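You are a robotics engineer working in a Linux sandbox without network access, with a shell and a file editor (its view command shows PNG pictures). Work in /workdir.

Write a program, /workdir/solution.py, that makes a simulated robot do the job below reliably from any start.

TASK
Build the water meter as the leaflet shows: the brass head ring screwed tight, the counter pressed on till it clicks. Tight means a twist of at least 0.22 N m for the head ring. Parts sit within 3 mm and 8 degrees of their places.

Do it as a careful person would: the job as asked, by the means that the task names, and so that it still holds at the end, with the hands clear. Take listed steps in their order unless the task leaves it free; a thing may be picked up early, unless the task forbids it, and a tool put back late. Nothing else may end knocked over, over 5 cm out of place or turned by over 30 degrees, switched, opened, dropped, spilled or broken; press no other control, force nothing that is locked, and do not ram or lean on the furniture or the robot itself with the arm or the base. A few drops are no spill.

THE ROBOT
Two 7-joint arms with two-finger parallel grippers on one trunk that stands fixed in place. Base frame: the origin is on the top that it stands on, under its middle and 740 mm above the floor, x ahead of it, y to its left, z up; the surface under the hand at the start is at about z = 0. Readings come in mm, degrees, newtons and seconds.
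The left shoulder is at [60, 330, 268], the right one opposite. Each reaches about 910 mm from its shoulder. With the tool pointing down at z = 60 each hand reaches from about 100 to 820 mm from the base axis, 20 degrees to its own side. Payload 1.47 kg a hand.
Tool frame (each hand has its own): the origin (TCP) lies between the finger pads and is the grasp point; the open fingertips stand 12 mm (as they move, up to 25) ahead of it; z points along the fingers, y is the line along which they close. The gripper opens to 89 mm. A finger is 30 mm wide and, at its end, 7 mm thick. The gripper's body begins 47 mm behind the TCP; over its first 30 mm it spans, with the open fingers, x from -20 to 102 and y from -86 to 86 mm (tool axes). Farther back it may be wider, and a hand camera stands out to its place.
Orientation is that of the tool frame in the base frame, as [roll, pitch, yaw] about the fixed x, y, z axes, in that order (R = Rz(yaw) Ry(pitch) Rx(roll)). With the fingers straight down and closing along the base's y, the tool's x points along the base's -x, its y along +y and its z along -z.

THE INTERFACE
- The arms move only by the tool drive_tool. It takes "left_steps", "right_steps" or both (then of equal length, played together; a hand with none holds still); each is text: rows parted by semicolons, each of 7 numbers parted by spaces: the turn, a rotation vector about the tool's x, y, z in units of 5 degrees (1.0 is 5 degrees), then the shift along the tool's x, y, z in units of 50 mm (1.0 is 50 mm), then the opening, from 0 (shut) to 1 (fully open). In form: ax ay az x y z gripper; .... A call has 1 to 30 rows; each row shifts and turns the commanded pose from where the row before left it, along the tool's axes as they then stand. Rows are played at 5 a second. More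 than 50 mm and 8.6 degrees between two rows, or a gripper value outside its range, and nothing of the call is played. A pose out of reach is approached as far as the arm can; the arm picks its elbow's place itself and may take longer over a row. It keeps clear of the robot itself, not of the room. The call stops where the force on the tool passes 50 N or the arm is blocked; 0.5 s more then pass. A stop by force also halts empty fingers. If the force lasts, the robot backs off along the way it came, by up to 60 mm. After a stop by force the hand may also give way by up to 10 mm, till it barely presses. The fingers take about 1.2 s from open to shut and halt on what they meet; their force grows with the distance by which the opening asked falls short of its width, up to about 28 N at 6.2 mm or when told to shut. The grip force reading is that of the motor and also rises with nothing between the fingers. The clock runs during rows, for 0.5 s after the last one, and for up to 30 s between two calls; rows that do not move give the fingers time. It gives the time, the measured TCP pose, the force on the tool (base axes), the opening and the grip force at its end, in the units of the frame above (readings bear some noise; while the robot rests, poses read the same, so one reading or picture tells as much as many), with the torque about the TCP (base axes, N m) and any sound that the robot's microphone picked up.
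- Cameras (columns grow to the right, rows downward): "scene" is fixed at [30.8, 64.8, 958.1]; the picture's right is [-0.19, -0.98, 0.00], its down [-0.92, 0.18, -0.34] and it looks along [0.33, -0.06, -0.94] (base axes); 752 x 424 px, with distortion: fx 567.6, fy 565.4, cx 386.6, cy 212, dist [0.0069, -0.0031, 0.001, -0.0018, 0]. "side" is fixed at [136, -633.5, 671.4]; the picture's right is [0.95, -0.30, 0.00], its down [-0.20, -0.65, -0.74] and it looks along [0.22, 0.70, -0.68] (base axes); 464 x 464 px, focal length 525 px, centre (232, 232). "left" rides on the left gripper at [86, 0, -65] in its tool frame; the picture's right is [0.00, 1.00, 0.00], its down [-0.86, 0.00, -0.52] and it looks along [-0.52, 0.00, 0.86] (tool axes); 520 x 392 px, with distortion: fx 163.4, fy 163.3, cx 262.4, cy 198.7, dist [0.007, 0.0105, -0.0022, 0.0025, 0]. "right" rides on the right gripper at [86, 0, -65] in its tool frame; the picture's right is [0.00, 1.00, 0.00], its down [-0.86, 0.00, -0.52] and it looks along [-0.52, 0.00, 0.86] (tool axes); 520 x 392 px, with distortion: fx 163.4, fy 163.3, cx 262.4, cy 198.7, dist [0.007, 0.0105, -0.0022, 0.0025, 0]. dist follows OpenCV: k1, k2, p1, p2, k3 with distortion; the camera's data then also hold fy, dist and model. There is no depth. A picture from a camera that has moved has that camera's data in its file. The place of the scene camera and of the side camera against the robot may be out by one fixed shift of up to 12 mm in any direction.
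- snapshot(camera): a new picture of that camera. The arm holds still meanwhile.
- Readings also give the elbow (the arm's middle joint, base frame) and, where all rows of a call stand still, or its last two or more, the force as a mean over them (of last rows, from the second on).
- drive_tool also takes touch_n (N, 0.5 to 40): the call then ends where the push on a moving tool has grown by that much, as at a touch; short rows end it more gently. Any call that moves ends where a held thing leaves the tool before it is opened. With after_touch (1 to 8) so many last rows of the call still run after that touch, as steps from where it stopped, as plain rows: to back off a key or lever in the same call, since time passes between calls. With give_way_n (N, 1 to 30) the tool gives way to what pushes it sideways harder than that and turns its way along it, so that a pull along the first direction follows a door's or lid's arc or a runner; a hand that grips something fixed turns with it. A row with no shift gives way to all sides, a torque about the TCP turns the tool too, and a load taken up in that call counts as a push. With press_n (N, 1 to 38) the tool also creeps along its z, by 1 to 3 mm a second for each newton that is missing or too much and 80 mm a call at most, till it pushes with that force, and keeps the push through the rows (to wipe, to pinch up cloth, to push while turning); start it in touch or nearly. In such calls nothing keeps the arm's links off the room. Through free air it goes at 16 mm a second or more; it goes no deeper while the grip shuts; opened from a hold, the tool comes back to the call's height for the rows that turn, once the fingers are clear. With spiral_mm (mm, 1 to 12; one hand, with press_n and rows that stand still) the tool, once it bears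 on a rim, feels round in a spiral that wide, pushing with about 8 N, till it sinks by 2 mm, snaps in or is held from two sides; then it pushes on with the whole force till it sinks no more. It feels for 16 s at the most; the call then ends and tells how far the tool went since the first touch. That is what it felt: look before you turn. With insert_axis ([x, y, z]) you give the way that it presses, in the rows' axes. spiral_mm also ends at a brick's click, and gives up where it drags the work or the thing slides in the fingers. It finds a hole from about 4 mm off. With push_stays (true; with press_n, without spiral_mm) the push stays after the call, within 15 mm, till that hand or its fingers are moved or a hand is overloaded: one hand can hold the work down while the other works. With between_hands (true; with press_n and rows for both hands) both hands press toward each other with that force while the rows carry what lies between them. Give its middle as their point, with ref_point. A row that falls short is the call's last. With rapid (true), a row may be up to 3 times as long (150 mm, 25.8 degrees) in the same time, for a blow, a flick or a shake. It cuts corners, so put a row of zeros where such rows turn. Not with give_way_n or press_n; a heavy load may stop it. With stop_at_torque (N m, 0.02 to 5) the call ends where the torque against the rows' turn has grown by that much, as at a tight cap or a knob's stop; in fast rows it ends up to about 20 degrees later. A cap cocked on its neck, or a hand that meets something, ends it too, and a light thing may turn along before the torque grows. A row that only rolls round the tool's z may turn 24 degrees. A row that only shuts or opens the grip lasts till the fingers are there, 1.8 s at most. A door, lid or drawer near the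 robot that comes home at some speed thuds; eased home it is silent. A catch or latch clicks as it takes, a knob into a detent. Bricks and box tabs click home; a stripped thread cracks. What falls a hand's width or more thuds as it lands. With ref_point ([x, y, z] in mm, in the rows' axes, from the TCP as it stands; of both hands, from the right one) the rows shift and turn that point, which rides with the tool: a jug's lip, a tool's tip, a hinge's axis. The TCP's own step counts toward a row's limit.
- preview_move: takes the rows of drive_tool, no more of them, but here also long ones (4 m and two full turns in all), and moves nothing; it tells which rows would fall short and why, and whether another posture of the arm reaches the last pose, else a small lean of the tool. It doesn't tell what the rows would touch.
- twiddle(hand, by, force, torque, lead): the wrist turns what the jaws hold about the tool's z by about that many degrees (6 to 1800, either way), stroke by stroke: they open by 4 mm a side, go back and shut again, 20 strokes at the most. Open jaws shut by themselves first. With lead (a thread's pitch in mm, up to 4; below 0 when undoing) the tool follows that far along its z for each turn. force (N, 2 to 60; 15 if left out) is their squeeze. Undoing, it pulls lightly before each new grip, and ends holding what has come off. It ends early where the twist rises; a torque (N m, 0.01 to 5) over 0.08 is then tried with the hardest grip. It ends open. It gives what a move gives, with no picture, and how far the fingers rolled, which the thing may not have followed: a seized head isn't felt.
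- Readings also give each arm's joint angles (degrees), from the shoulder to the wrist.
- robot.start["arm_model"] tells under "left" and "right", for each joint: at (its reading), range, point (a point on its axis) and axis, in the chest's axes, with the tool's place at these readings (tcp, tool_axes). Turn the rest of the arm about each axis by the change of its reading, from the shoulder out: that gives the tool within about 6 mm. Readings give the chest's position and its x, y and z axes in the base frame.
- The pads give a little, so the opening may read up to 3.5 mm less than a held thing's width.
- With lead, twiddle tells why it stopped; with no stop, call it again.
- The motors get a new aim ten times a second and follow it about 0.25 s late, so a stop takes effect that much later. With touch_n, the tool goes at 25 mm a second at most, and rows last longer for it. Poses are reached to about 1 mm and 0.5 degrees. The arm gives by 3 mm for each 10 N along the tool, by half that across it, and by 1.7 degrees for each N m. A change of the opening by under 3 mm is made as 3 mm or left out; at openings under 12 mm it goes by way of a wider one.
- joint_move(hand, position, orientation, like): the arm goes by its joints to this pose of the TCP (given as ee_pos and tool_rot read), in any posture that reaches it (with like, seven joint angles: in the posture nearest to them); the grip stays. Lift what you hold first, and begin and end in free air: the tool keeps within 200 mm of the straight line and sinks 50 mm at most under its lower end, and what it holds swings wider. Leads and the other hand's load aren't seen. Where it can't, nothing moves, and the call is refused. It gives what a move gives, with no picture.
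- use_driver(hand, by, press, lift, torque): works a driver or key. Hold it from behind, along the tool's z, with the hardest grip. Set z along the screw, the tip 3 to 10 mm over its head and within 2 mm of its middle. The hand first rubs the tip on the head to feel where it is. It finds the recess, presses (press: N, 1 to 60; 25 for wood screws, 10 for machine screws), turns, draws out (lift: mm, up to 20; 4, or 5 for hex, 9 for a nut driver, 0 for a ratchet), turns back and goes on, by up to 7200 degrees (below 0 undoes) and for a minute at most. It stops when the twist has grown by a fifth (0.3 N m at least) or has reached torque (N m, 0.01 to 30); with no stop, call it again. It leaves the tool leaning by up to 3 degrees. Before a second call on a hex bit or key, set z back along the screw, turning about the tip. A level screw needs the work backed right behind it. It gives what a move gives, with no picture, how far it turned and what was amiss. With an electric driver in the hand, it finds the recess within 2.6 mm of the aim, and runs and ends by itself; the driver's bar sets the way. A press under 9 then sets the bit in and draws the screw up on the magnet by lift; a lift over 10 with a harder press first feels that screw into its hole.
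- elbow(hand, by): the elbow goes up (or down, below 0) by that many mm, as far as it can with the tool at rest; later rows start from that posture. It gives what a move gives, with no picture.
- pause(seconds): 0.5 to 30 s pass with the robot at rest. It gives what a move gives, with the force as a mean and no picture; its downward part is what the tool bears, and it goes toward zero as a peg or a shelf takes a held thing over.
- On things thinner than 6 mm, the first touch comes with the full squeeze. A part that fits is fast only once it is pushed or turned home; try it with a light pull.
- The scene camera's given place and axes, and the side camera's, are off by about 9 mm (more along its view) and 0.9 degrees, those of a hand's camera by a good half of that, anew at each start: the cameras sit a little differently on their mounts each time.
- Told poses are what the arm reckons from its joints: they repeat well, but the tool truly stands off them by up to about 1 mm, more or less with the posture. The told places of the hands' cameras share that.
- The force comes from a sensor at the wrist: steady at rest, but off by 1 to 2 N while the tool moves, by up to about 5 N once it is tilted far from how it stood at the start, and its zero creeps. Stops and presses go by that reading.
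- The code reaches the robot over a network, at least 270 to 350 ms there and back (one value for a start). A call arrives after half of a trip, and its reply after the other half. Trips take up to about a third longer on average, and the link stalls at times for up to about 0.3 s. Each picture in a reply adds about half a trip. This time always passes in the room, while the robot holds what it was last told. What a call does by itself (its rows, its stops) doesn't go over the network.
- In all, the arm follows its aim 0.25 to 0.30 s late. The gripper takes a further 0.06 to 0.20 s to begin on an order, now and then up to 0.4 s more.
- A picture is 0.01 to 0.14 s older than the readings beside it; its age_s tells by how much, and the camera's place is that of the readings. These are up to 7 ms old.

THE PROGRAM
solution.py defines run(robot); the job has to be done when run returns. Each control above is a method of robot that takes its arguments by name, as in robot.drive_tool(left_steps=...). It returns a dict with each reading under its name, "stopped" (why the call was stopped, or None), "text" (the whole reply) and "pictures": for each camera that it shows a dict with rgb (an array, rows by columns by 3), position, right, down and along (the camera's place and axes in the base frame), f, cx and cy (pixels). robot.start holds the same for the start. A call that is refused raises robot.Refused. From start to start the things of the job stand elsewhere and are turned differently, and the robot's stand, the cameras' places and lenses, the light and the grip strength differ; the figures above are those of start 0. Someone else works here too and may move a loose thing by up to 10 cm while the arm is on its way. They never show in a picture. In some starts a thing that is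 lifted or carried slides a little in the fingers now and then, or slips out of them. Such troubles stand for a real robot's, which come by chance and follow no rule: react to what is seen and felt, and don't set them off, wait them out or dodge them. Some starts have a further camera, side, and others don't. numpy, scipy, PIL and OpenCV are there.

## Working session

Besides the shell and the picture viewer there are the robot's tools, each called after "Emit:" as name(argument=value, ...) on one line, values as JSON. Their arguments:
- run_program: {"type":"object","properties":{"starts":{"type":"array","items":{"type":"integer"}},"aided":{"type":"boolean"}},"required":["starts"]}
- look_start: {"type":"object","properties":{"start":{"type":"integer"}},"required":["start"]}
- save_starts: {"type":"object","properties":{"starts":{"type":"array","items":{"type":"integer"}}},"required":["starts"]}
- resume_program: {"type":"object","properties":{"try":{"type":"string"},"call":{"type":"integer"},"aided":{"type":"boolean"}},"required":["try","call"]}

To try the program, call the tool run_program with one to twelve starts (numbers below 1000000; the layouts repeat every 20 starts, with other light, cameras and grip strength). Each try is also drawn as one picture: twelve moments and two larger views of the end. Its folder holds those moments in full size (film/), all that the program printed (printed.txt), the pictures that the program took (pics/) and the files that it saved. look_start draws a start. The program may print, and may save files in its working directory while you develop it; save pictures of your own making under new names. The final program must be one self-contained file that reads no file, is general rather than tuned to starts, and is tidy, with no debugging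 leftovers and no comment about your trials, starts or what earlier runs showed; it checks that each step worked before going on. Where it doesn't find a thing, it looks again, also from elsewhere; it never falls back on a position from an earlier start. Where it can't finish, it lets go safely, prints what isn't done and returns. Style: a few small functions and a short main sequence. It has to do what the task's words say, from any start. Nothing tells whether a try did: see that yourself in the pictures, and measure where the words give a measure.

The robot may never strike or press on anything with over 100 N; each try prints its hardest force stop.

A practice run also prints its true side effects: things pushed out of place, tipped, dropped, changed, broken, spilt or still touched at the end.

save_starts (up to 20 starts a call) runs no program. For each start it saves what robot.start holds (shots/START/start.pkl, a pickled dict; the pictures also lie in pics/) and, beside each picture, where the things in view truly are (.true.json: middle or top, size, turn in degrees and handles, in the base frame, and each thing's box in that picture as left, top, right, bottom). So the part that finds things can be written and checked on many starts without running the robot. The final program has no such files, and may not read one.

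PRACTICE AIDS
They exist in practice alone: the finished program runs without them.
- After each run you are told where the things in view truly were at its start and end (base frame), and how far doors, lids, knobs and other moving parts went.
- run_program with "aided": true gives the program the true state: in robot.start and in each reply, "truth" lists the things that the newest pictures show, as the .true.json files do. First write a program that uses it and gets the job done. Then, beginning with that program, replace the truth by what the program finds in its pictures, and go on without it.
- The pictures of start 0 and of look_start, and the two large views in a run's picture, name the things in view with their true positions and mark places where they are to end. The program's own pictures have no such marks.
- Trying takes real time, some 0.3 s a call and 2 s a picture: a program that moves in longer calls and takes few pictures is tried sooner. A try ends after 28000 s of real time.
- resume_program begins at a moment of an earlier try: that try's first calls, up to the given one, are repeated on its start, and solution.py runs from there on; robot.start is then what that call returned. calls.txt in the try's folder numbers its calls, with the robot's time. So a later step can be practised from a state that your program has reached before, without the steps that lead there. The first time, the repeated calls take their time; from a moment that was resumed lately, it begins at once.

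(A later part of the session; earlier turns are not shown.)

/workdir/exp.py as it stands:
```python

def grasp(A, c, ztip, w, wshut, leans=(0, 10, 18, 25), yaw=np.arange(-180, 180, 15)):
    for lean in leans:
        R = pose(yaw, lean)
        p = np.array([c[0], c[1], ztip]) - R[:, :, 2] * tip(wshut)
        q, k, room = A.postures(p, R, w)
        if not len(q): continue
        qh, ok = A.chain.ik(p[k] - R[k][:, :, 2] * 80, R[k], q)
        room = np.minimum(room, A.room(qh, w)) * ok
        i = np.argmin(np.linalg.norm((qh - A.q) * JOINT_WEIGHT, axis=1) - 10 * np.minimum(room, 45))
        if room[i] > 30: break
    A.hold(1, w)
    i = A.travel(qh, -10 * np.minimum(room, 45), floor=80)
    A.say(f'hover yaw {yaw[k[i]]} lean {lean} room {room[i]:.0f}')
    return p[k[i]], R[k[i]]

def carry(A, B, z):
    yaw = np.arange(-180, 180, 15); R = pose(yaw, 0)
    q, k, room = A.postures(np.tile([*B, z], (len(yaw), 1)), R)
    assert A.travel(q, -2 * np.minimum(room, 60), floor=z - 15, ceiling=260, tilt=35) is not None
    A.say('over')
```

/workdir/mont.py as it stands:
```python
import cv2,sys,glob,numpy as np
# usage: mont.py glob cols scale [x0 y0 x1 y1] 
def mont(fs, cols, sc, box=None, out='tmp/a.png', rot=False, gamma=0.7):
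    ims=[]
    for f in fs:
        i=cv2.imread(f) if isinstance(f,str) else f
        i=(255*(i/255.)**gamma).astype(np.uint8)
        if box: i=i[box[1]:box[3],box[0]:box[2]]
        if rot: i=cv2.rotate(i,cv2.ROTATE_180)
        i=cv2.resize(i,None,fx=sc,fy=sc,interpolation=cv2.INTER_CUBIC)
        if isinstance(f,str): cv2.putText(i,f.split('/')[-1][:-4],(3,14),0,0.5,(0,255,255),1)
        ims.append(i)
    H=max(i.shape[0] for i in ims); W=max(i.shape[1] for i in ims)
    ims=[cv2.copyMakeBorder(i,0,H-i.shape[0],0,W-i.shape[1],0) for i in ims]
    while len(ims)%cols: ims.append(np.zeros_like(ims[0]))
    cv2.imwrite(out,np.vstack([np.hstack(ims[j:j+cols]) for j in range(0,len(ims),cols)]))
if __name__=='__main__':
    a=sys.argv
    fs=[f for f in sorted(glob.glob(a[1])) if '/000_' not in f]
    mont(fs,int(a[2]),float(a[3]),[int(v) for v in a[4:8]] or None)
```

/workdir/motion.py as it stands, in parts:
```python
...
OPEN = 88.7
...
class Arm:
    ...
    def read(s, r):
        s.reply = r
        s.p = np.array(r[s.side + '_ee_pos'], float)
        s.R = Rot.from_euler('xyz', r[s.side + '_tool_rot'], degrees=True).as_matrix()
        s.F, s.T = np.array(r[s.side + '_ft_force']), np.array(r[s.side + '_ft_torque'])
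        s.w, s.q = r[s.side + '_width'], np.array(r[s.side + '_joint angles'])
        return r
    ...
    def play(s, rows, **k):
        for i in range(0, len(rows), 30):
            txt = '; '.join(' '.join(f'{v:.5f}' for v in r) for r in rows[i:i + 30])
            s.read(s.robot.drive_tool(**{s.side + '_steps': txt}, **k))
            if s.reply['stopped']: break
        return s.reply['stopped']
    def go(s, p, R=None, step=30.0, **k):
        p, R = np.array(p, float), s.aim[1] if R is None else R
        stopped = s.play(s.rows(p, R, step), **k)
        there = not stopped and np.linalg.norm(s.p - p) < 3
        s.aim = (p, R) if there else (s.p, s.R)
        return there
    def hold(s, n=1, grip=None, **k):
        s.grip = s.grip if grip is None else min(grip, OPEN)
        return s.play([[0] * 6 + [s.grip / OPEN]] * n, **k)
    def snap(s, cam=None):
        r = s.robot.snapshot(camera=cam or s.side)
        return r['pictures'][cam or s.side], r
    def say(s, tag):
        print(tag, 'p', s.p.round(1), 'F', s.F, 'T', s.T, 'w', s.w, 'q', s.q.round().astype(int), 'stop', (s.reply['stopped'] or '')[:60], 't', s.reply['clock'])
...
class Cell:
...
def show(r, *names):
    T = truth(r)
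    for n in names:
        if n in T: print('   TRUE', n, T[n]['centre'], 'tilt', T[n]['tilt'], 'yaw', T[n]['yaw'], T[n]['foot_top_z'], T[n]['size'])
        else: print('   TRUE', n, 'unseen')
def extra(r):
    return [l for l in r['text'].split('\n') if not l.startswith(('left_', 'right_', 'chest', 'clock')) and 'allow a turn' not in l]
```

Emit:
resume_program(try="runs/013_start11", call=100, aided=true)

```text
start 11: the program ran to its end; ended at 166 s after 21 calls; force stops 0; side effects: none; picture: runs/018_start11/film.png
truly, at the start (base frame, mm): water meter body middle [290.0, 9.0, 22.0], turned -165.0 degrees; strainer basket middle [250.0, 194.0, 22.0], turned 69.0 degrees; measuring chamber middle [345.0, 324.0, 26.0], turned -100.0 degrees; impeller middle [204.0, 234.0, 29.0], turned -10.0 degrees; chamber cover middle [329.0, 180.0, 18.0], turned -94.0 degrees; sealing ring middle [240.0, -321.0, 9.0], turned -76.0 degrees; head ring middle [385.0, -365.0, 22.0], turned 18.0 degrees; counter middle [363.0, -234.0, 17.0], turned -63.0 degrees; water meter leaflet middle [579.0, 24.0, 133.0], turned -90.0 degrees; meter insert tray middle [293.0, 238.0, 6.0], turned -94.0 degrees; meter head tray middle [302.0, -296.0, 6.0], turned -78.0 degrees
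truly, at the end (base frame, mm): water meter body middle [290.0, 9.0, 22.0], turned -165.0 degrees; strainer basket middle [290.0, 9.0, 37.0], turned 69.0 degrees; measuring chamber middle [290.0, 9.0, 42.0], turned -100.0 degrees; chamber cover middle [289.0, 9.0, 70.0], turned -94.0 degrees; sealing ring middle [290.0, 9.0, 48.0], turned -92.0 degrees; head ring middle [385.0, -365.0, 22.0], turned 18.0 degrees; counter middle [363.0, -234.0, 17.0], turned -63.0 degrees; meter insert tray middle [293.0, 238.0, 6.0], turned -94.0 degrees; water meter leaflet middle [579.0, 24.0, 133.0], turned -90.0 degrees; meter head tray middle [302.0, -296.0, 6.0], turned -78.0 degrees
shut p [ 239.4 -320.9   31.2] F [0.  0.1 0.2] T [-0.03  0.03  0.02] w 22.1 q [101 -40 -78 167 116 -45 -93] stop  t 146.4
up p [ 238.9 -321.2   60.7] F [0.1 0.2 0.1] T [-0.02  0.02  0.02] w 22.1 q [ 95 -46 -70 165 122 -52 -98] stop  t 147.8
   TRUE sealing ring [240.0, -321.0, 38.0] tilt 0 yaw -77.0 [34.0, 42.0] [47.0, 47.0, 8.0]
over p [290.4   8.9 139.6] F [-0.2 -0.1 -0.3] T [ 0.01 -0.02  0.02] w 22.1 q [ 32  25  31 103 165 -56 -95] stop  t 154.6
   TRUE sealing ring [291.0, 9.0, 118.0] tilt 0 yaw -87.0 [114.0, 122.0] [47.0, 47.0, 8.0]
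near p [289.7   9.  112. ] F [-0.1  0.2  0. ] T [-0.03 -0.02  0.02] w 22.1 q [ 33  27  31 105 163 -53 -93] stop  t 156.1
   TRUE sealing ring [290.0, 9.0, 90.0] tilt 0 yaw -87.0 [86.0, 94.0] [47.0, 47.0, 8.0]
touch p [290.    9.3 109.1] F [-0.2  0.1  0.7] T [-0.03 -0.01  0.02] w 22.1 q [ 33  28  31 105 162 -52 -93] stop stopped in row 6 (right hand): the force on the tool changed t 159.1
   TRUE sealing ring [290.0, 9.0, 87.0] tilt 0 yaw -87.0 [83.0, 91.0] [47.0, 47.0, 8.0]
   TRUE sealing ring [290.0, 9.0, 48.0] tilt 0 yaw -92.0 [44.0, 52.0] [47.0, 47.0, 8.0]
[]
   TRUE sealing ring [290.0, 9.0, 48.0] tilt 0 yaw -92.0 [44.0, 52.0] [47.0, 47.0, 8.0]
```

```bash
cd /workdir && tail -22 runs/018_start11/calls.txt; cat plan.py motion.py exp.py > solution.py && cat >> solution.py <<'EOF'

def run(robot):
    cell = Cell(robot); L, A = cell.arms
    B = np.array([290, 9.])
    A.go([*B, 150])
    n = 'head ring'; c = [385, -365]
    p, R = grasp(A, c, 19, 75, 55)
    A.go(p, R, step=15); A.say('at')
    A.hold(2, grip=0); A.say('shut'); p, r = A.snap(); show(r, n)
    A.go([c[0], c[1], 140], R); A.say('up')
    if A.w < 50: return
    carry(A, B, 140)
    A.go([*B, 86 + 14 + 22]); A.say('near'); p, r = A.snap(); show(r, n, 'sealing ring'); L.snap()
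    A.go([*B, 34 + 14 + 22], step=2, touch_n=4); A.say('down'); A.hold(3); A.say('rest');  p, r = A.snap(); show(r, n, 'sealing ring'); L.snap()
    print(A.reply['text'])
    for i in range(8):
        A.read(robot.twiddle(hand='right', by=90, force=25, torque=0.3, lead=2)); A.say('tw'); print(extra(A.reply))
        p, r = L.snap(); show(r, n, 'sealing ring', 'water meter body')
        if A.reply['stopped']: break
EOF
```

```text
100 140.7 s snapshot
101 142.3 s drive_tool
102 144.0 s drive_tool
103 146.4 s drive_tool
104 147.8 s drive_tool
105 148.2 s snapshot
106 149.8 s drive_tool
107 152.7 s joint_move
108 154.6 s joint_move
109 154.9 s snapshot
110 156.1 s drive_tool
111 156.4 s snapshot
112 156.9 s snapshot
113 159.1 s drive_tool
114 159.4 s snapshot
115 159.9 s snapshot
116 161.7 s drive_tool
117 162.0 s snapshot
118 162.5 s snapshot
119 164.5 s drive_tool
120 164.8 s snapshot
121 165.3 s snapshot
```

Emit:
resume_program(try="runs/018_start11", call=121, aided=true)

```text
start 11: the program ran to its end; ended at 319 s after 33 calls; force stops 0; side effects: none; picture: runs/019_start11/film.png
truly, at the start (base frame, mm): water meter body middle [290.0, 9.0, 22.0], turned -165.0 degrees; strainer basket middle [250.0, 194.0, 22.0], turned 69.0 degrees; measuring chamber middle [345.0, 324.0, 26.0], turned -100.0 degrees; impeller middle [204.0, 234.0, 29.0], turned -10.0 degrees; chamber cover middle [329.0, 180.0, 18.0], turned -94.0 degrees; sealing ring middle [240.0, -321.0, 9.0], turned -76.0 degrees; head ring middle [385.0, -365.0, 22.0], turned 18.0 degrees; counter middle [363.0, -234.0, 17.0], turned -63.0 degrees; water meter leaflet middle [579.0, 24.0, 133.0], turned -90.0 degrees; meter insert tray middle [293.0, 238.0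, 6.0], turned -94.0 degrees; meter head tray middle [302.0, -296.0, 6.0], turned -78.0 degrees
truly, at the end (base frame, mm): water meter body middle [290.0, 9.0, 22.0], turned -165.0 degrees; strainer basket middle [290.0, 9.0, 37.0], turned 69.0 degrees; measuring chamber middle [290.0, 9.0, 42.0], turned -100.0 degrees; chamber cover middle [289.0, 9.0, 70.0], turned -94.0 degrees; sealing ring middle [290.0, 9.0, 48.0], turned -92.0 degrees; head ring middle [290.0, 9.0, 55.0], turned 116.0 degrees; counter middle [363.0, -234.0, 17.0], turned -63.0 degrees; meter insert tray middle [293.0, 238.0, 6.0], turned -94.0 degrees; water meter leaflet middle [579.0, 24.0, 133.0], turned -90.0 degrees; meter head tray middle [302.0, -296.0, 6.0], turned -78.0 degrees
1] w 68.9 q [ 43  28  18 106 168 -47 142] stop  t 219.1
['fingers rolled: 90.0', 'strokes: 2']
   TRUE head ring [290.0, 9.0, 57.0] tilt 0 yaw -155.0 [40.0, 74.0] [55.0, 55.0, 34.0]
   TRUE sealing ring [290.0, 9.0, 48.0] tilt 0 yaw -92.0 [44.0, 52.0] [47.0, 47.0, 8.0]
   TRUE water meter body [290.0, 9.0, 22.0] tilt 0 yaw -165.0 [0.0, 44.0] [170.0, 110.0, 44.0]
tw p [290.1   8.8  79.2] F [-0.3  0.   0. ] T [ 0.   -0.03  0.01] w 68.4 q [ 36  30  27 106 162 -49 118] stop  t 241.7
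['fingers rolled: 90.0', 'strokes: 2']
   TRUE head ring [290.0, 9.0, 57.0] tilt 0 yaw 114.0 [40.0, 74.0] [55.0, 55.0, 34.0]
   TRUE sealing ring [290.0, 9.0, 48.0] tilt 0 yaw -92.0 [44.0, 52.0] [47.0, 47.0, 8.0]
   TRUE water meter body [290.0, 9.0, 22.0] tilt 0 yaw -165.0 [0.0, 44.0] [170.0, 110.0, 44.0]
tw p [289.9   8.9  78.8] F [-0.4  0.1  0. ] T [-0.02 -0.04  0.01] w 68.9 q [ 41  29  21 105 166 -48 144] stop  t 257.0
['fingers rolled: 90.0', 'strokes: 2']
   TRUE head ring [290.0, 9.0, 57.0] tilt 0 yaw 25.0 [40.0, 74.0] [55.0, 55.0, 34.0]
   TRUE sealing ring [290.0, 9.0, 48.0] tilt 0 yaw -92.0 [44.0, 52.0] [47.0, 47.0, 8.0]
   TRUE water meter body [290.0, 9.0, 22.0] tilt 0 yaw -165.0 [0.0, 44.0] [170.0, 110.0, 44.0]
tw p [289.8   9.4  78.4] F [-0.3  0.1  0.2] T [-0.02 -0.04  0.  ] w 68.4 q [ 34  31  30 106 160 -49 119] stop  t 279.9
['fingers rolled: 90.0', 'strokes: 2']
   TRUE head ring [290.0, 9.0, 56.0] tilt 0 yaw -65.0 [39.0, 73.0] [55.0, 55.0, 34.0]
   TRUE sealing ring [290.0, 9.0, 48.0] tilt 0 yaw -92.0 [44.0, 52.0] [47.0, 47.0, 8.0]
   TRUE water meter body [290.0, 9.0, 22.0] tilt 0 yaw -165.0 [0.0, 44.0] [170.0, 110.0, 44.0]
tw p [289.9   9.5  77.8] F [-0.3  0.2  0.2] T [-0.02 -0.04  0.02] w 69.7 q [ 40  30  23 106 165 -48 145] stop  t 295.3
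['fingers rolled: 90.0', 'strokes: 2']
   TRUE head ring [290.0, 9.0, 56.0] tilt 0 yaw -155.0 [39.0, 73.0] [55.0, 55.0, 34.0]
   TRUE sealing ring [290.0, 9.0, 48.0] tilt 0 yaw -92.0 [44.0, 52.0] [47.0, 47.0, 8.0]
   TRUE water meter body [290.0, 9.0, 22.0] tilt 0 yaw -165.0 [0.0, 44.0] [170.0, 110.0, 44.0]
tw p [290.1   8.9  76.5] F [-0.3  0.2  0.3] T [-0.02 -0.04  0.02] w 68.4 q [ 34  31  31 106 159 -49 121] stop  t 317.9
['fingers rolled: 90.0', 'strokes: 2']
   TRUE head ring [290.0, 9.0, 55.0] tilt 0 yaw 116.0 [39.0, 72.0] [55.0, 55.0, 34.0]
   TRUE sealing ring [290.0, 9.0, 48.0] tilt 0 yaw -92.0 [44.0, 52.0] [47.0, 47.0, 8.0]
   TRUE water meter body [290.0, 9.0, 22.0] tilt 0 yaw -165.0 [0.0, 44.0] [170.0, 110.0, 44.0]
```

```bash
cd /workdir && head -52 runs/019_start11/printed.txt; tail -36 runs/019_start11/calls.txt;  python -c "
from mont import *
import glob
f=sorted(glob.glob('runs/019_start11/pics/*left.png'));print(f)
f2=sorted(glob.glob('runs/018_start11/pics/*left.png'));print(f2)
mont(f2[-4:]+f[-10:-7]+f[-1:],4,5,(220,80,310,200))"
```

```text
hover yaw 105 lean 0 room 42 p [ 384.8 -364.8  120.7] F [ 0.  -0.1  0. ] T [0.01 0.01 0.02] w 74.9 q [ -43   12   42  124  169  -47 -100] stop  t 173.4
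at p [ 385.3 -364.8   40.5] F [-0.2  0.2  0.2] T [-0.02  0.    0.02] w 74.9 q [-35  22  36 128 158 -36 -88] stop  t 176.2
shut p [ 385.1 -364.8   41. ] F [0.3 0.  0.2] T [0.01 0.04 0.  ] w 54.9 q [-35  22  36 128 158 -36 -88] stop  t 178.3
   TRUE head ring [385.0, -364.0, 22.0] tilt 0 yaw 18.0 [5.0, 39.0] [55.0, 55.0, 34.0]
up p [ 384.7 -365.   140.5] F [-0.1 -0.2 -1.7] T [0.01 0.02 0.02] w 54.9 q [ -46   10   44  123  171  -50 -101] stop  t 180.4
over p [289.5   9.4 139.7] F [-0.4  0.  -1.1] T [ 0.01 -0.03  0.03] w 54.3 q [  11   36   64  105  144  -62 -106] stop  t 184.1
near p [290.    8.6 122. ] F [-0.2  0.  -1.5] T [ 0.02 -0.01  0.01] w 54.3 q [  12   37   62  107  142  -60 -105] stop  t 185.1
   TRUE head ring [290.0, 9.0, 103.0] tilt 0 yaw 112.0 [85.0, 120.0] [55.0, 55.0, 34.0]
   TRUE sealing ring [290.0, 9.0, 48.0] tilt 0 yaw -92.0 [44.0, 52.0] [47.0, 47.0, 8.0]
down p [290.3   8.9  78.3] F [-0.6  2.7 -3.6] T [-0.35 -0.18  0.05] w 54.3 q [  15   40   58  109  138  -55 -102] stop stopped in row 24 (right hand): the force on the tool change t 191.7
rest p [290.3   8.9  78.4] F [-0.5  2.1 -3.4] T [-0.31 -0.13  0.06] w 54.3 q [  15   40   59  109  138  -55 -102] stop  t 193.1
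   TRUE head ring [290.0, 9.0, 58.0] tilt 0 yaw 112.0 [41.0, 75.0] [55.0, 55.0, 34.0]
   TRUE sealing ring [290.0, 9.0, 48.0] tilt 0 yaw -92.0 [44.0, 52.0] [47.0, 47.0, 8.0]
clock: 193.1
left_ee_pos: [289.9, 229.5, 110.0]
left_tool_rot: [179.8, 14.9, 90.1]
left_ft_force: [-0.2, -0.2, -0.2]
left_mean force: [-0.16, -0.16, -0.24]
left_ft_torque: [0.02, -0.02, 0.01]
left_width: 34.1
left_gripper_force: 0.0
left_joint angles: [109.7, 15.2, -113.6, 148.9, -138.5, -46.6, -126.3]
left_elbow: [85.8, 261.0, 556.1]
right_ee_pos: [290.3, 8.9, 78.4]
right_tool_rot: [-179.8, 0.0, 15.0]
right_ft_force: [-0.5, 2.1, -3.4]
right_mean force: [0.16, 0.51, -2.47]
right_ft_torque: [-0.31, -0.13, 0.06]
right_width: 54.3
right_gripper_force: 26.7
right_joint angles: [14.8, 40.5, 58.6, 109.1, 137.7, -55.2, -101.6]
right_elbow: [253.2, -232.9, 472.9]
right joints allow a turn about the tool's z of: [310.0, -90.0]
chest position: [-0.1, 0.0, 267.9]
chest axes: [[1.0, 0.0, 0.0], [0.0, 1.0, 0.0], [0.0, 0.0, 1.0]]
tw p [290.4   6.9  79.9] F [-0.3  0.1 -0.1] T [ 0.   -0.03  0.02] w 68.9 q [ 22  34  47 109 147 -51 -20] stop  t 201.6
['fingers rolled: 90.0', 'strokes: 2']
   TRUE head ring [290.0, 9.0, 58.0] tilt 0 yaw 24.0 [41.0, 75.0] [55.0, 55.0, 34.0]
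   TRUE sealing ring [290.0, 9.0, 48.0] tilt 0 yaw -92.0 [44.0, 52.0] [47.0, 47.0, 8.0]
   TRUE water meter body [290.0, 9.0, 22.0] tilt 0 yaw -165.0 [0.0, 44.0] [170.0, 110.0, 44.0]
tw p [288.    8.4  79.4] F [-0.2  0.1  0.2] T [ 0.   -0.02  0.01] w 68.9 q [ 32  30  34 108 157 -48  62] stop  t 210.5
['fingers rolled: 90.0', 'strokes: 2']
   TRUE head ring [290.0, 9.0, 58.0] tilt 0 yaw -66.0 [41.0, 75.0] [55.0, 55.0, 34.0]
   TRUE sealing ring [290.0, 9.0, 48.0] tilt 0 yaw -92.0 [44.0, 52.0] [47.0, 47.0, 8.0]
   TRUE water meter body [290.0, 9.0, 22.0] tilt 0 yaw -165.0 [0.0, 44.0] [170.0, 110.0, 44.0]
tw p [290.1  11.7  79.6] F [-0.3 -0.2  0.1] T [ 0.03 -0.04  0.01] w 68.9 q [ 43  28  18 106 168 -47 142] stop  t 219.1
['fingers rolled: 90.0', 'strokes: 2']
   TRUE head ring [290.0, 9.0, 57.0] tilt 0 yaw -155.0 [40.0, 74.0] [55.0, 55.0, 34.0]
   TRUE sealing ring [290.0, 9.0, 48.0] tilt 0 yaw -92.0 [44.0, 52.0] [47.0, 47.0, 8.0]
   TRUE water meter body [290.0, 9.0, 22.0] tilt 0 yaw -165.0 [0.0, 44.0] [170.0, 110.0, 44.0]
tw p [290.1   8.8  79.2] F [-0.3  0.   0. ] T [ 0.   -0.03  0.01] w 68.4 q [ 36  30  27 106 162 -49 118] stop  t 241.7
['fingers rolled: 90.0', 'strokes: 2']
119 164.5 s drive_tool
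120 164.8 s snapshot
121 165.3 s snapshot
122 166.7 s drive_tool
123 168.7 s drive_tool
124 170.8 s joint_move
125 173.4 s joint_move
126 176.2 s drive_tool
127 178.3 s drive_tool
128 178.6 s snapshot
129 180.4 s drive_tool
130 182.4 s joint_move
131 184.1 s joint_move
132 185.1 s drive_tool
133 185.4 s snapshot
134 185.9 s snapshot
135 191.7 s drive_tool
136 193.1 s drive_tool
137 193.4 s snapshot
138 193.9 s snapshot
139 201.6 s twiddle
140 201.9 s snapshot
141 210.5 s twiddle
142 210.8 s snapshot
143 219.1 s twiddle
144 219.4 s snapshot
145 241.7 s twiddle
146 242.0 s snapshot
147 257.0 s twiddle
148 257.3 s snapshot
149 279.9 s twiddle
150 280.2 s snapshot
151 295.3 s twiddle
152 295.6 s snapshot
153 317.9 s twiddle
154 318.2 s snapshot
['runs/019_start11/pics/151_left.png', 'runs/019_start11/pics/166_left.png', 'runs/019_start11/pics/170_left.png', 'runs/019_start11/pics/173_left.png', 'runs/019_start11/pics/176_left.png', 'runs/019_start11/pics/178_left.png', 'runs/019_start11/pics/181_left.png', 'runs/019_start11/pics/184_left.png', 'runs/019_start11/pics/187_left.png', 'runs/019_start11/pics/190_left.png', 'runs/019_start11/pics/193_left.png']
['runs/018_start11/pics/140_left.png', 'runs/018_start11/pics/143_left.png', 'runs/018_start11/pics/146_left.png', 'runs/018_start11/pics/150_left.png']
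```

View /workdir/tmp/a.png

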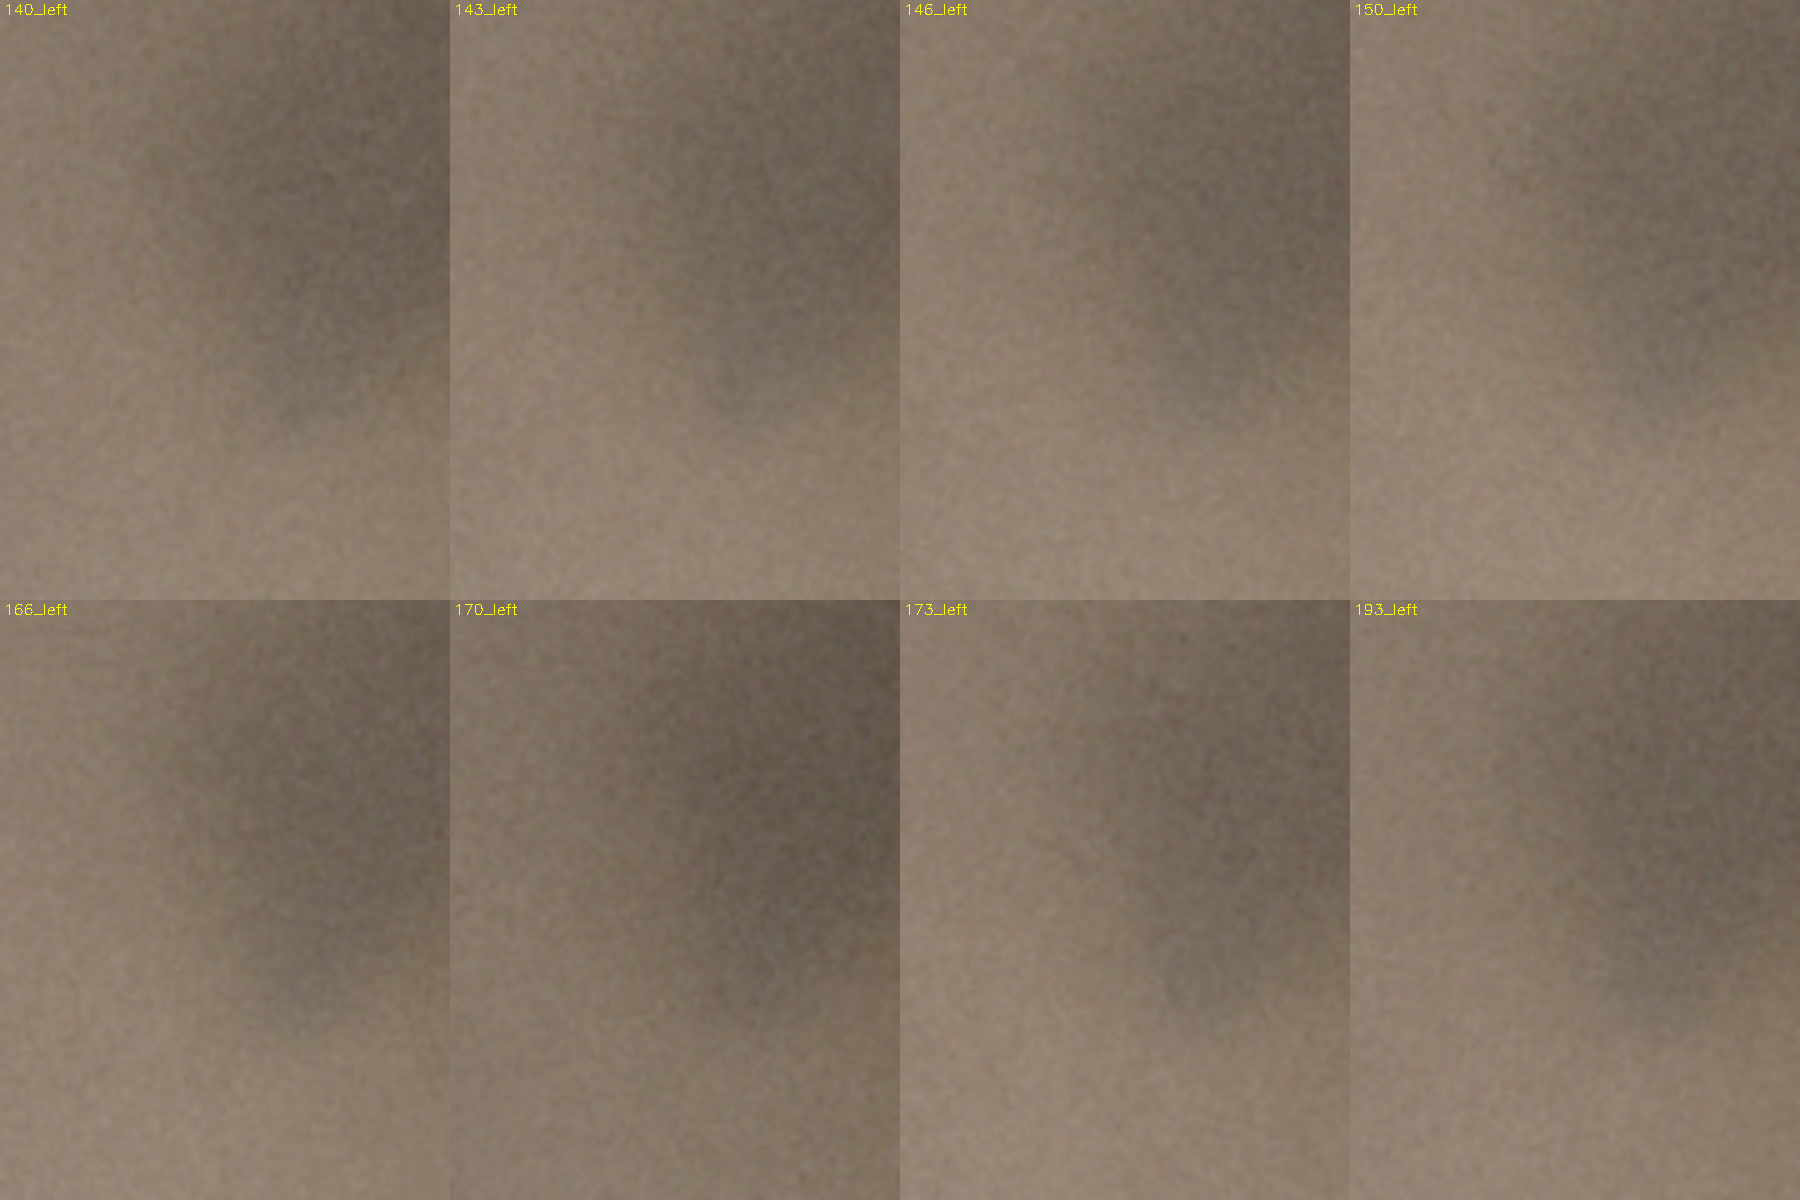

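```bash
cd /workdir && cat plan.py motion.py exp.py > solution.py && cat >> solution.py <<'EOF'

def run(robot):
    cell = Cell(robot); L, A = cell.arms
    n = 'head ring'
    key = "right joints allow a turn about the tool's z of"
    for i in range(6):
        back = -A.reply[key][1] - 15
        k = int(np.ceil(back / 24))
        A.grip = 68
        A.play([[0, 0, -back / k / 5, 0, 0, 0, A.grip / OPEN]] * k); A.say('back'); print(A.reply[key])
        A.hold(2, 0); A.say('shut')
        fwd = min(A.reply[key][0] - 10, 360)
        for j in range(int(fwd / 90)):
            A.play([[0, 0, 3, 0, 0, 1.5 * 15 / 360 / 50, 0]] * 6, stop_at_torque=0.15); A.say('fwd'); print(A.reply[key], extra(A.reply))
            if A.reply['stopped']: break
        stop = A.reply['stopped']
        p, r = A.snap(); show(r, n, 'water meter body')
        if stop: break
        A.hold(1, 68)
    A.hold(3); A.say('rest')
    for j in range(12):
        A.play([[0, 0, 0.4, 0, 0, 0, 0]] + [[0] * 7] * 2); A.say('tight'); print(extra(A.reply), A.reply[key])
        p, r = A.snap(); show(r, n, 'water meter body')
        if abs(A.T[2]) > 0.4: break
EOF
```

```text
(no output)
```

Emit:
resume_program(try="runs/019_start11", call=154, aided=true)

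```text
start 11: the program crashed; ended at 318 s after 0 calls; force stops 0; side effects: none; picture: runs/020_start11/film.png
truly, at the start (base frame, mm): water meter body middle [290.0, 9.0, 22.0], turned -165.0 degrees; strainer basket middle [250.0, 194.0, 22.0], turned 69.0 degrees; measuring chamber middle [345.0, 324.0, 26.0], turned -100.0 degrees; impeller middle [204.0, 234.0, 29.0], turned -10.0 degrees; chamber cover middle [329.0, 180.0, 18.0], turned -94.0 degrees; sealing ring middle [240.0, -321.0, 9.0], turned -76.0 degrees; head ring middle [385.0, -365.0, 22.0], turned 18.0 degrees; counter middle [363.0, -234.0, 17.0], turned -63.0 degrees; water meter leaflet middle [579.0, 24.0, 133.0], turned -90.0 degrees; meter insert tray middle [293.0, 238.0, 6.0], turned -94.0 degrees; meter head tray middle [302.0, -296.0, 6.0], turned -78.0 degrees
truly, at the end (base frame, mm): water meter body middle [290.0, 9.0, 22.0], turned -165.0 degrees; strainer basket middle [290.0, 9.0, 37.0], turned 69.0 degrees; measuring chamber middle [290.0, 8.0, 42.0], turned -100.0 degrees; chamber cover middle [290.0, 9.0, 70.0], turned -94.0 degrees; sealing ring middle [290.0, 9.0, 48.0], turned -92.0 degrees; head ring middle [290.0, 9.0, 56.0], turned 111.0 degrees; counter middle [363.0, -234.0, 17.0], turned -63.0 degrees; meter insert tray middle [293.0, 238.0, 6.0], turned -94.0 degrees; water meter leaflet middle [579.0, 24.0, 133.0], turned -90.0 degrees; meter head tray middle [302.0, -296.0, 6.0], turned -78.0 degrees
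Traceback (most recent call last):
  File "solution.py", line 239, in run
    back = -A.reply[key][1] - 15
            ~~~~~~~^^^^^
KeyError: "right joints allow a turn about the tool's z of"
```

```bash
cd /workdir && python -c "
import pickle;s=pickle.load(open('shots/0/start.pkl','rb'));print(s['arm_model']['right']['range'])"; cat plan.py motion.py exp.py > solution.py && cat >> solution.py <<'EOF'

def run(robot):
    cell = Cell(robot); L, A = cell.arms
    n = 'head ring'
    key = "right joints allow a turn about the tool's z of"
    for i in range(6):
        back = A.q[6] + 150
        k = int(np.ceil(back / 24))
        A.grip = 68
        A.play([[0, 0, -back / k / 5, 0, 0, 0, A.grip / OPEN]] * k); A.say('back'); print(A.reply.get(key), extra(A.reply))
        A.hold(2, 0); A.say('shut')
        for j in range(3):
            A.play([[0, 0, 3, 0, 0, 1.5 * 15 / 360 / 50, 0]] * 6, stop_at_torque=0.15); A.say('fwd'); print(A.reply.get(key), extra(A.reply))
            if A.reply['stopped']: break
        stop = A.reply['stopped']
        p, r = A.snap(); show(r, n, 'water meter body')
        if stop: break
        A.hold(1, 68)
    A.hold(3); A.say('rest')
    for j in range(12):
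        A.play([[0, 0, 0.4, 0, 0, 0, 0]] + [[0] * 7] * 2); A.say('tight'); print(extra(A.reply))
        p, r = A.snap(); show(r, n, 'water meter body')
        if abs(A.T[2]) > 0.4: break
EOF
```

```text
[[-175.0, 175.0], [-116.0, 118.0], [-175.0, 175.0], [-3.0, 181.0], [-175.0, 175.0], [-95.0, 178.0], [-175.0, 175.0]]
```

Emit:
resume_program(try="runs/019_start11", call=154, aided=true)

```text
start 11: the program ran to its end; ended at 358 s after 27 calls; force stops 0; side effects: wm head is still touched; picture: runs/021_start11/film.png
truly, at the start (base frame, mm): water meter body middle [290.0, 9.0, 22.0], turned -165.0 degrees; strainer basket middle [250.0, 194.0, 22.0], turned 69.0 degrees; measuring chamber middle [345.0, 324.0, 26.0], turned -100.0 degrees; impeller middle [204.0, 234.0, 29.0], turned -10.0 degrees; chamber cover middle [329.0, 180.0, 18.0], turned -94.0 degrees; sealing ring middle [240.0, -321.0, 9.0], turned -76.0 degrees; head ring middle [385.0, -365.0, 22.0], turned 18.0 degrees; counter middle [363.0, -234.0, 17.0], turned -63.0 degrees; water meter leaflet middle [579.0, 24.0, 133.0], turned -90.0 degrees; meter insert tray middle [293.0, 238.0, 6.0], turned -94.0 degrees; meter head tray middle [302.0, -296.0, 6.0], turned -78.0 degrees
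truly, at the end (base frame, mm): water meter body middle [290.0, 9.0, 22.0], turned -165.0 degrees; chamber cover middle [290.0, 9.0, 70.0], turned -95.0 degrees; head ring middle [290.0, 9.0, 54.0], turned 25.0 degrees; counter middle [363.0, -234.0, 17.0], turned -63.0 degrees; meter insert tray middle [293.0, 238.0, 6.0], turned -94.0 degrees; water meter leaflet middle [579.0, 24.0, 133.0], turned -90.0 degrees; meter head tray middle [302.0, -296.0, 6.0], turned -78.0 degrees
e grew by the amount asked; the commanded pose is now the measured one']
   TRUE head ring [290.0, 9.0, 54.0] tilt 0 yaw 29.0 [37.0, 71.0] [55.0, 55.0, 34.0]
   TRUE water meter body [290.0, 9.0, 22.0] tilt 0 yaw -165.0 [0.0, 44.0] [170.0, 110.0, 44.0]
rest p [289.5   8.3  73.6] F [-2.3 -1.6  0.1] T [-0.14 -0.18 -0.23] w 54.9 q [ 17  39  56 109 139 -54  42] stop  t 344.1
tight p [289.6   8.4  73.6] F [-3.1 -1.8  0.2] T [0.05 0.16 0.32] w 54.9 q [ 17  39  55 109 140 -54  43] stop  t 345.6
[]
   TRUE head ring [290.0, 9.0, 54.0] tilt 0 yaw 27.0 [37.0, 71.0] [55.0, 55.0, 34.0]
   TRUE water meter body [290.0, 9.0, 22.0] tilt 0 yaw -165.0 [0.0, 44.0] [170.0, 110.0, 44.0]
tight p [289.8   8.6  73.6] F [-3.8 -1.   0.6] T [-0.05  0.03  0.15] w 54.9 q [ 17  39  55 109 140 -54  45] stop  t 347.6
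[]
   TRUE head ring [290.0, 9.0, 54.0] tilt 0 yaw 26.0 [37.0, 71.0] [55.0, 55.0, 34.0]
   TRUE water meter body [290.0, 9.0, 22.0] tilt 0 yaw -165.0 [0.0, 44.0] [170.0, 110.0, 44.0]
tight p [290.    9.1  73.4] F [-1.3 -0.2  0.9] T [0.06 0.04 0.38] w 54.9 q [ 17  39  54 109 140 -53  46] stop  t 349.5
[]
   TRUE head ring [290.0, 9.0, 54.0] tilt 0 yaw 25.0 [37.0, 71.0] [55.0, 55.0, 34.0]
   TRUE water meter body [290.0, 9.0, 22.0] tilt 0 yaw -165.0 [0.0, 44.0] [170.0, 110.0, 44.0]
tight p [289.9   9.   73.3] F [-0.2 -0.5  0.7] T [ 0.01 -0.05  0.36] w 54.9 q [ 18  39  54 109 141 -53  48] stop  t 351.4
[]
   TRUE head ring [290.0, 9.0, 54.0] tilt 0 yaw 25.0 [37.0, 71.0] [55.0, 55.0, 34.0]
   TRUE water meter body [290.0, 9.0, 22.0] tilt 0 yaw -165.0 [0.0, 44.0] [170.0, 110.0, 44.0]
tight p [289.8   8.9  73.3] F [-0.1 -0.3  0.8] T [0.08 0.06 0.18] w 54.3 q [ 18  38  53 109 141 -53  50] stop  t 353.4
[]
   TRUE head ring [290.0, 9.0, 54.0] tilt 0 yaw 25.0 [37.0, 71.0] [55.0, 55.0, 34.0]
   TRUE water meter body [290.0, 9.0, 22.0] tilt 0 yaw -165.0 [0.0, 44.0] [170.0, 110.0, 44.0]
tight p [289.6   8.7  73.3] F [-0.7  0.   0.3] T [ 0.05 -0.02 -0.06] w 54.3 q [ 18  38  53 109 142 -53  52] stop  t 355.3
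[]
   TRUE head ring [290.0, 9.0, 54.0] tilt 0 yaw 25.0 [37.0, 71.0] [55.0, 55.0, 34.0]
   TRUE water meter body [290.0, 9.0, 22.0] tilt 0 yaw -165.0 [0.0, 44.0] [170.0, 110.0, 44.0]
tight p [290.1   9.1  73.3] F [-0.6  0.3  0.5] T [-0.03 -0.09  0.41] w 54.1 q [ 19  38  52 109 142 -52  53] stop  t 357.2
[]
   TRUE head ring [290.0, 9.0, 54.0] tilt 0 yaw 25.0 [37.0, 71.0] [55.0, 55.0, 34.0]
   TRUE water meter body [290.0, 9.0, 22.0] tilt 0 yaw -165.0 [0.0, 44.0] [170.0, 110.0, 44.0]
```

```bash
cd /workdir && head -24 runs/021_start11/printed.txt; cat runs/021_start11/calls.txt | tail -28
```

```text
back p [290.3   8.   76.9] F [-0.4  0.   0.3] T [ 0.   -0.06  0.01] w 68.4 q [   3   66   84  114  110  -76 -112] stop  t 321.7
[340.0, -60.0] []
shut p [289.8   8.4  77.3] F [-2.   4.2  2. ] T [-0.29 -0.29  0.03] w 54.9 q [   3   66   84  114  110  -76 -112] stop  t 324.1
fwd p [289.8   9.1  76.6] F [-1.4  2.3  2.5] T [ 0.32 -0.24  0.05] w 54.9 q [  7  52  73 111 123 -64 -30] stop  t 326.1
[250.0, -150.0] []
fwd p [290.1   9.   75.9] F [-1.9  4.1  0.6] T [ 0.12 -0.01  0.04] w 54.9 q [ 18  38  54 109 141 -53  46] stop  t 328.2
[160.0, -240.0] []
fwd p [290.3   8.4  75.2] F [-2.   0.9  2.4] T [-0.04 -0.06  0.04] w 54.9 q [ 33  31  31 106 159 -48 120] stop  t 330.3
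[70.0, -330.0] []
   TRUE head ring [290.0, 9.0, 55.0] tilt 0 yaw -159.0 [38.0, 72.0] [55.0, 55.0, 34.0]
   TRUE water meter body [290.0, 9.0, 22.0] tilt 0 yaw -165.0 [0.0, 44.0] [170.0, 110.0, 44.0]
back p [290.    8.1  75.4] F [-0.4  0.3  0.4] T [-0.03 -0.05  0.02] w 68.4 q [   4   66   84  114  110  -75 -112] stop  t 335.5
[340.0, -60.0] []
shut p [289.8   8.3  75. ] F [0.  0.1 0.5] T [-0.2  -0.12 -0.03] w 54.9 q [   4   66   84  114  110  -75 -112] stop  t 337.9
fwd p [289.8   9.1  74.1] F [-1.6  1.8  1.1] T [ 0.3  -0.26  0.05] w 54.9 q [  7  53  73 112 122 -64 -29] stop  t 339.9
[250.0, -150.0] []
fwd p [289.4   8.2  73.8] F [-2.2  0.3  0. ] T [-0.23 -0.36 -0.23] w 54.9 q [ 17  39  56 109 139 -54  42] stop stopped in row 6 (right hand): the torque grew by the amount t 342.2
[160.0, -240.0] ['stopped in row 6 (right hand): the torque grew by the amount asked; the commanded pose is now the measured one']
   TRUE head ring [290.0, 9.0, 54.0] tilt 0 yaw 29.0 [37.0, 71.0] [55.0, 55.0, 34.0]
   TRUE water meter body [290.0, 9.0, 22.0] tilt 0 yaw -165.0 [0.0, 44.0] [170.0, 110.0, 44.0]
rest p [289.5   8.3  73.6] F [-2.3 -1.6  0.1] T [-0.14 -0.18 -0.23] w 54.9 q [ 17  39  56 109 139 -54  42] stop  t 344.1
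tight p [289.6   8.4  73.6] F [-3.1 -1.8  0.2] T [0.05 0.16 0.32] w 54.9 q [ 17  39  55 109 140 -54  43] stop  t 345.6
[]
   TRUE head ring [290.0, 9.0, 54.0] tilt 0 yaw 27.0 [37.0, 71.0] [55.0, 55.0, 34.0]
154 318.1 s snapshot
155 321.7 s drive_tool
156 324.1 s drive_tool
157 326.1 s drive_tool
158 328.2 s drive_tool
159 330.3 s drive_tool
160 330.6 s snapshot
161 332.2 s drive_tool
162 335.5 s drive_tool
163 337.9 s drive_tool
164 339.9 s drive_tool
165 342.2 s drive_tool
166 342.5 s snapshot
167 344.1 s drive_tool
168 345.6 s drive_tool
169 346.0 s snapshot
170 347.6 s drive_tool
171 347.9 s snapshot
172 349.5 s drive_tool
173 349.8 s snapshot
174 351.4 s drive_tool
175 351.8 s snapshot
176 353.4 s drive_tool
177 353.7 s snapshot
178 355.3 s drive_tool
179 355.6 s snapshot
180 357.2 s drive_tool
181 357.6 s snapshot
```

View /workdir/runs/021_start11/film.png

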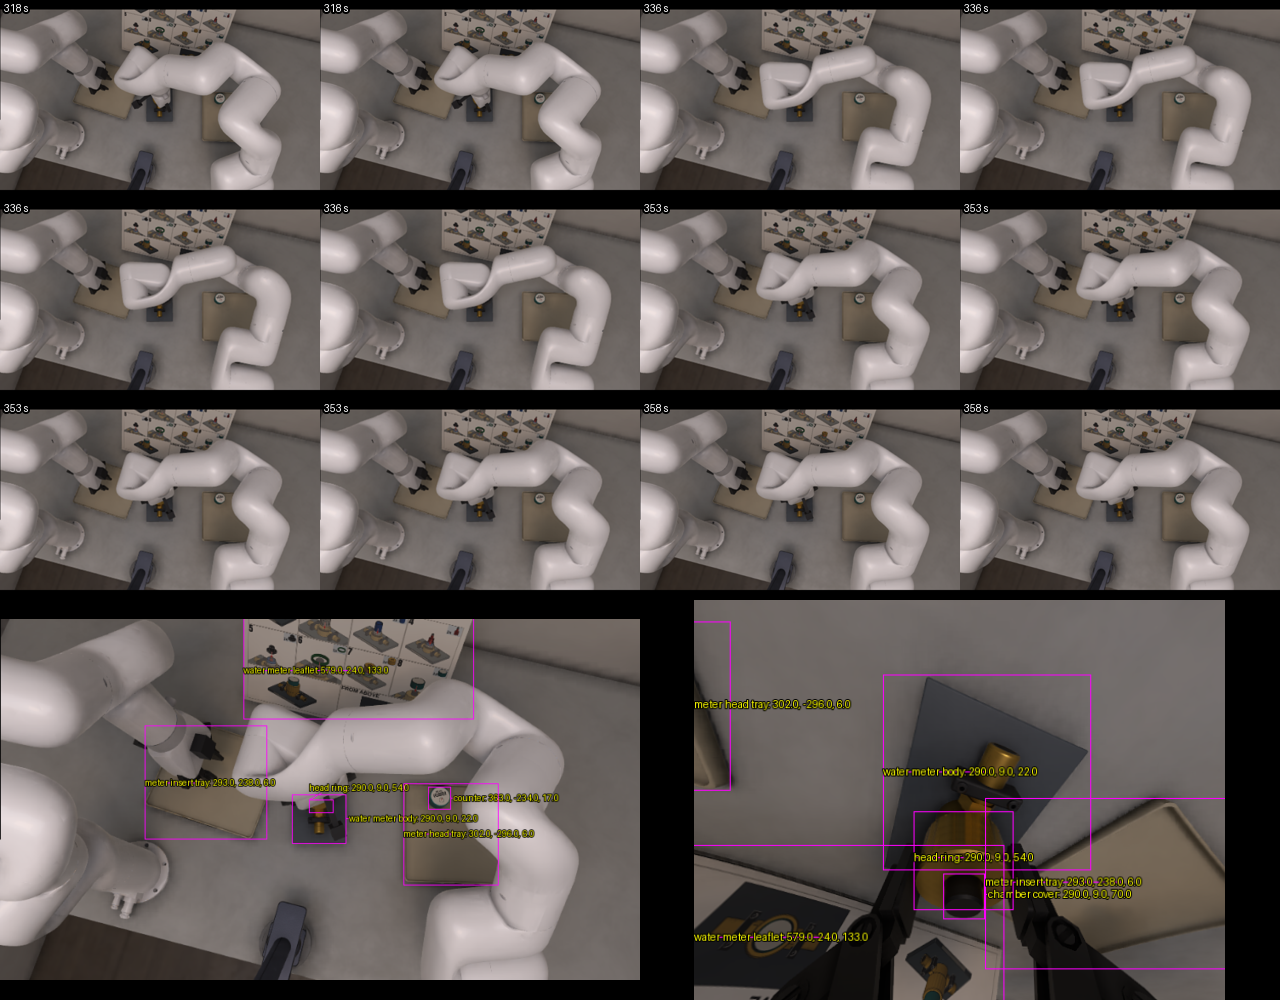

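```bash
cd /workdir && cat plan.py motion.py exp.py > solution.py && cat >> solution.py <<'EOF'

def run(robot):
    cell = Cell(robot); L, A = cell.arms
    n = 'head ring'
    for i in range(4):
        A.read(robot.twiddle(hand='right', by=1500, force=20, torque=0.35, lead=1.25)); A.say('tw'); print(extra(A.reply), A.reply['stopped'])
        print({k: v for k, v in A.reply.items() if k not in ('text', 'truth', 'pictures') and not k.startswith(('left', 'chest'))})
        stop = A.reply['stopped']
        p, r = A.snap(); show(r, n, 'water meter body')
        if stop: break
    for tq in (0.35, 0.45):
        A.read(robot.twiddle(hand='right', by=90, force=20, torque=tq, lead=1.25)); A.say('tw'); print(extra(A.reply), A.reply['stopped'])
        p, r = A.snap(); show(r, n, 'water meter body')
EOF
```

```text
(no output)
```

Emit:
resume_program(try="runs/019_start11", call=138, aided=true)

```text
start 11: the program ran to its end; ended at 295 s after 6 calls; force stops 0; side effects: none; picture: runs/022_start11/film.png
truly, at the start (base frame, mm): water meter body middle [290.0, 9.0, 22.0], turned -165.0 degrees; strainer basket middle [250.0, 194.0, 22.0], turned 69.0 degrees; measuring chamber middle [345.0, 324.0, 26.0], turned -100.0 degrees; impeller middle [204.0, 234.0, 29.0], turned -10.0 degrees; chamber cover middle [329.0, 180.0, 18.0], turned -94.0 degrees; sealing ring middle [240.0, -321.0, 9.0], turned -76.0 degrees; head ring middle [385.0, -365.0, 22.0], turned 18.0 degrees; counter middle [363.0, -234.0, 17.0], turned -63.0 degrees; water meter leaflet middle [579.0, 24.0, 133.0], turned -90.0 degrees; meter insert tray middle [293.0, 238.0, 6.0], turned -94.0 degrees; meter head tray middle [302.0, -296.0, 6.0], turned -78.0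 degrees
truly, at the end (base frame, mm): water meter body middle [290.0, 9.0, 22.0], turned -166.0 degrees; strainer basket middle [290.0, 9.0, 36.0], turned 68.0 degrees; measuring chamber middle [290.0, 8.0, 42.0], turned -101.0 degrees; chamber cover middle [290.0, 9.0, 70.0], turned -95.0 degrees; sealing ring middle [290.0, 9.0, 48.0], turned -93.0 degrees; head ring middle [290.0, 9.0, 54.0], turned 86.0 degrees; counter middle [363.0, -234.0, 17.0], turned -63.0 degrees; meter insert tray middle [293.0, 238.0, 6.0], turned -94.0 degrees; water meter leaflet middle [579.0, 24.0, 133.0], turned -90.0 degrees; meter head tray middle [302.0, -296.0, 6.0], turned -78.0 degrees
tw p [290.1   8.6  73.5] F [-0.2  0.   0.2] T [ 0.   -0.03  0.02] w 68.4 q [ 18  39  54 108 141 -54  43] stop the twist at the wrist rose to the torque asked for t 266.0
['fingers rolled: 1088.0', 'strokes: 8', 'stopped: the twist at the wrist rose to the torque asked for'] the twist at the wrist rose to the torque asked for
{'stopped': 'the twist at the wrist rose to the torque asked for', 'clock': 266.0, 'right_ee_pos': [290.1, 8.6, 73.5], 'right_tool_rot': [179.9, -0.3, -132.3], 'right_ft_force': [-0.2, 0.0, 0.2], 'right_mean force': [-0.21, 0.2, 0.19], 'right_ft_torque': [0.0, -0.03, 0.02], 'right_width': 68.4, 'right_gripper_force': 0.2, 'right_joint angles': [17.8, 39.0, 54.0, 108.5, 140.9, -53.5, 42.9], 'right_elbow': [245.0, -226.0, 476.0], 'fingers rolled': 1088.0, 'strokes': 8}
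   TRUE head ring [290.0, 9.0, 54.0] tilt 0 yaw 87.0 [37.0, 71.0] [55.0, 55.0, 34.0]
   TRUE water meter body [290.0, 9.0, 22.0] tilt 0 yaw -165.0 [0.0, 44.0] [170.0, 110.0, 44.0]
tw p [290.5   8.6  74. ] F [-0.3  0.   0.3] T [ 0.   -0.04  0.01] w 68.9 q [ 28  33  38 107 154 -49  96] stop the twist at the wrist rose to the torque asked for t 281.3
['fingers rolled: 62.0', 'strokes: 3', 'stopped: the twist at the wrist rose to the torque asked for'] the twist at the wrist rose to the torque asked for
   TRUE head ring [290.0, 9.0, 54.0] tilt 0 yaw 86.0 [37.0, 71.0] [55.0, 55.0, 34.0]
   TRUE water meter body [290.0, 9.0, 22.0] tilt 0 yaw -166.0 [0.0, 44.0] [170.0, 110.0, 44.0]
tw p [290.6   8.6  73.5] F [-0.3  0.2  0.1] T [-0.02 -0.04  0.02] w 68.9 q [ 28  33  38 107 154 -49  96] stop the twist at the wrist rose to the torque asked for t 294.2
['fingers rolled: 0.0', 'strokes: 2', 'stopped: the twist at the wrist rose to the torque asked for'] the twist at the wrist rose to the torque asked for
   TRUE head ring [290.0, 9.0, 54.0] tilt 0 yaw 86.0 [37.0, 71.0] [55.0, 55.0, 34.0]
   TRUE water meter body [290.0, 9.0, 22.0] tilt 0 yaw -166.0 [0.0, 44.0] [170.0, 110.0, 44.0]
```

```bash
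cd /workdir && cat plan.py motion.py exp.py > solution.py && cat >> solution.py <<'EOF'

def run(robot):
    cell = Cell(robot); L, A = cell.arms
    B = np.array([290, 9.])
    A.go([*B, 150])
    n = 'counter'; c = [363, -234]
    p, R = grasp(A, c, 17, 65, 43)
    A.go(p, R, step=15); A.say('at')
    A.hold(2, grip=0); A.say('shut'); p, r = A.snap(); show(r, n)
    A.go([c[0], c[1], 140], R); A.say('up')
    if A.w < 35: return
    carry(A, B, 140)
    A.go([*B, 88 + 12 + 24]); A.say('near'); p, r = A.snap(); show(r, n)
    A.go([*B, 60 + 12 + 24], step=1.5, touch_n=4); A.say('down'); print(extra(A.reply)); p, r = A.snap(); show(r, n)
    for f in (8, 14, 20, 28, 36):
        A.hold(8, press_n=f); A.say(f'press {f}'); print(extra(A.reply), [k for k in A.reply if not k.startswith(('left', 'right', 'chest'))]); p, r = A.snap(); show(r, n, 'head ring', 'chamber cover')
    A.aim = (A.p, A.R)
    A.go(A.p + [0, 0, 12], step=1, touch_n=40); A.say('up'); print(extra(A.reply)); p, r = A.snap(); show(r, n)
EOF
```

```text
(no output)
```

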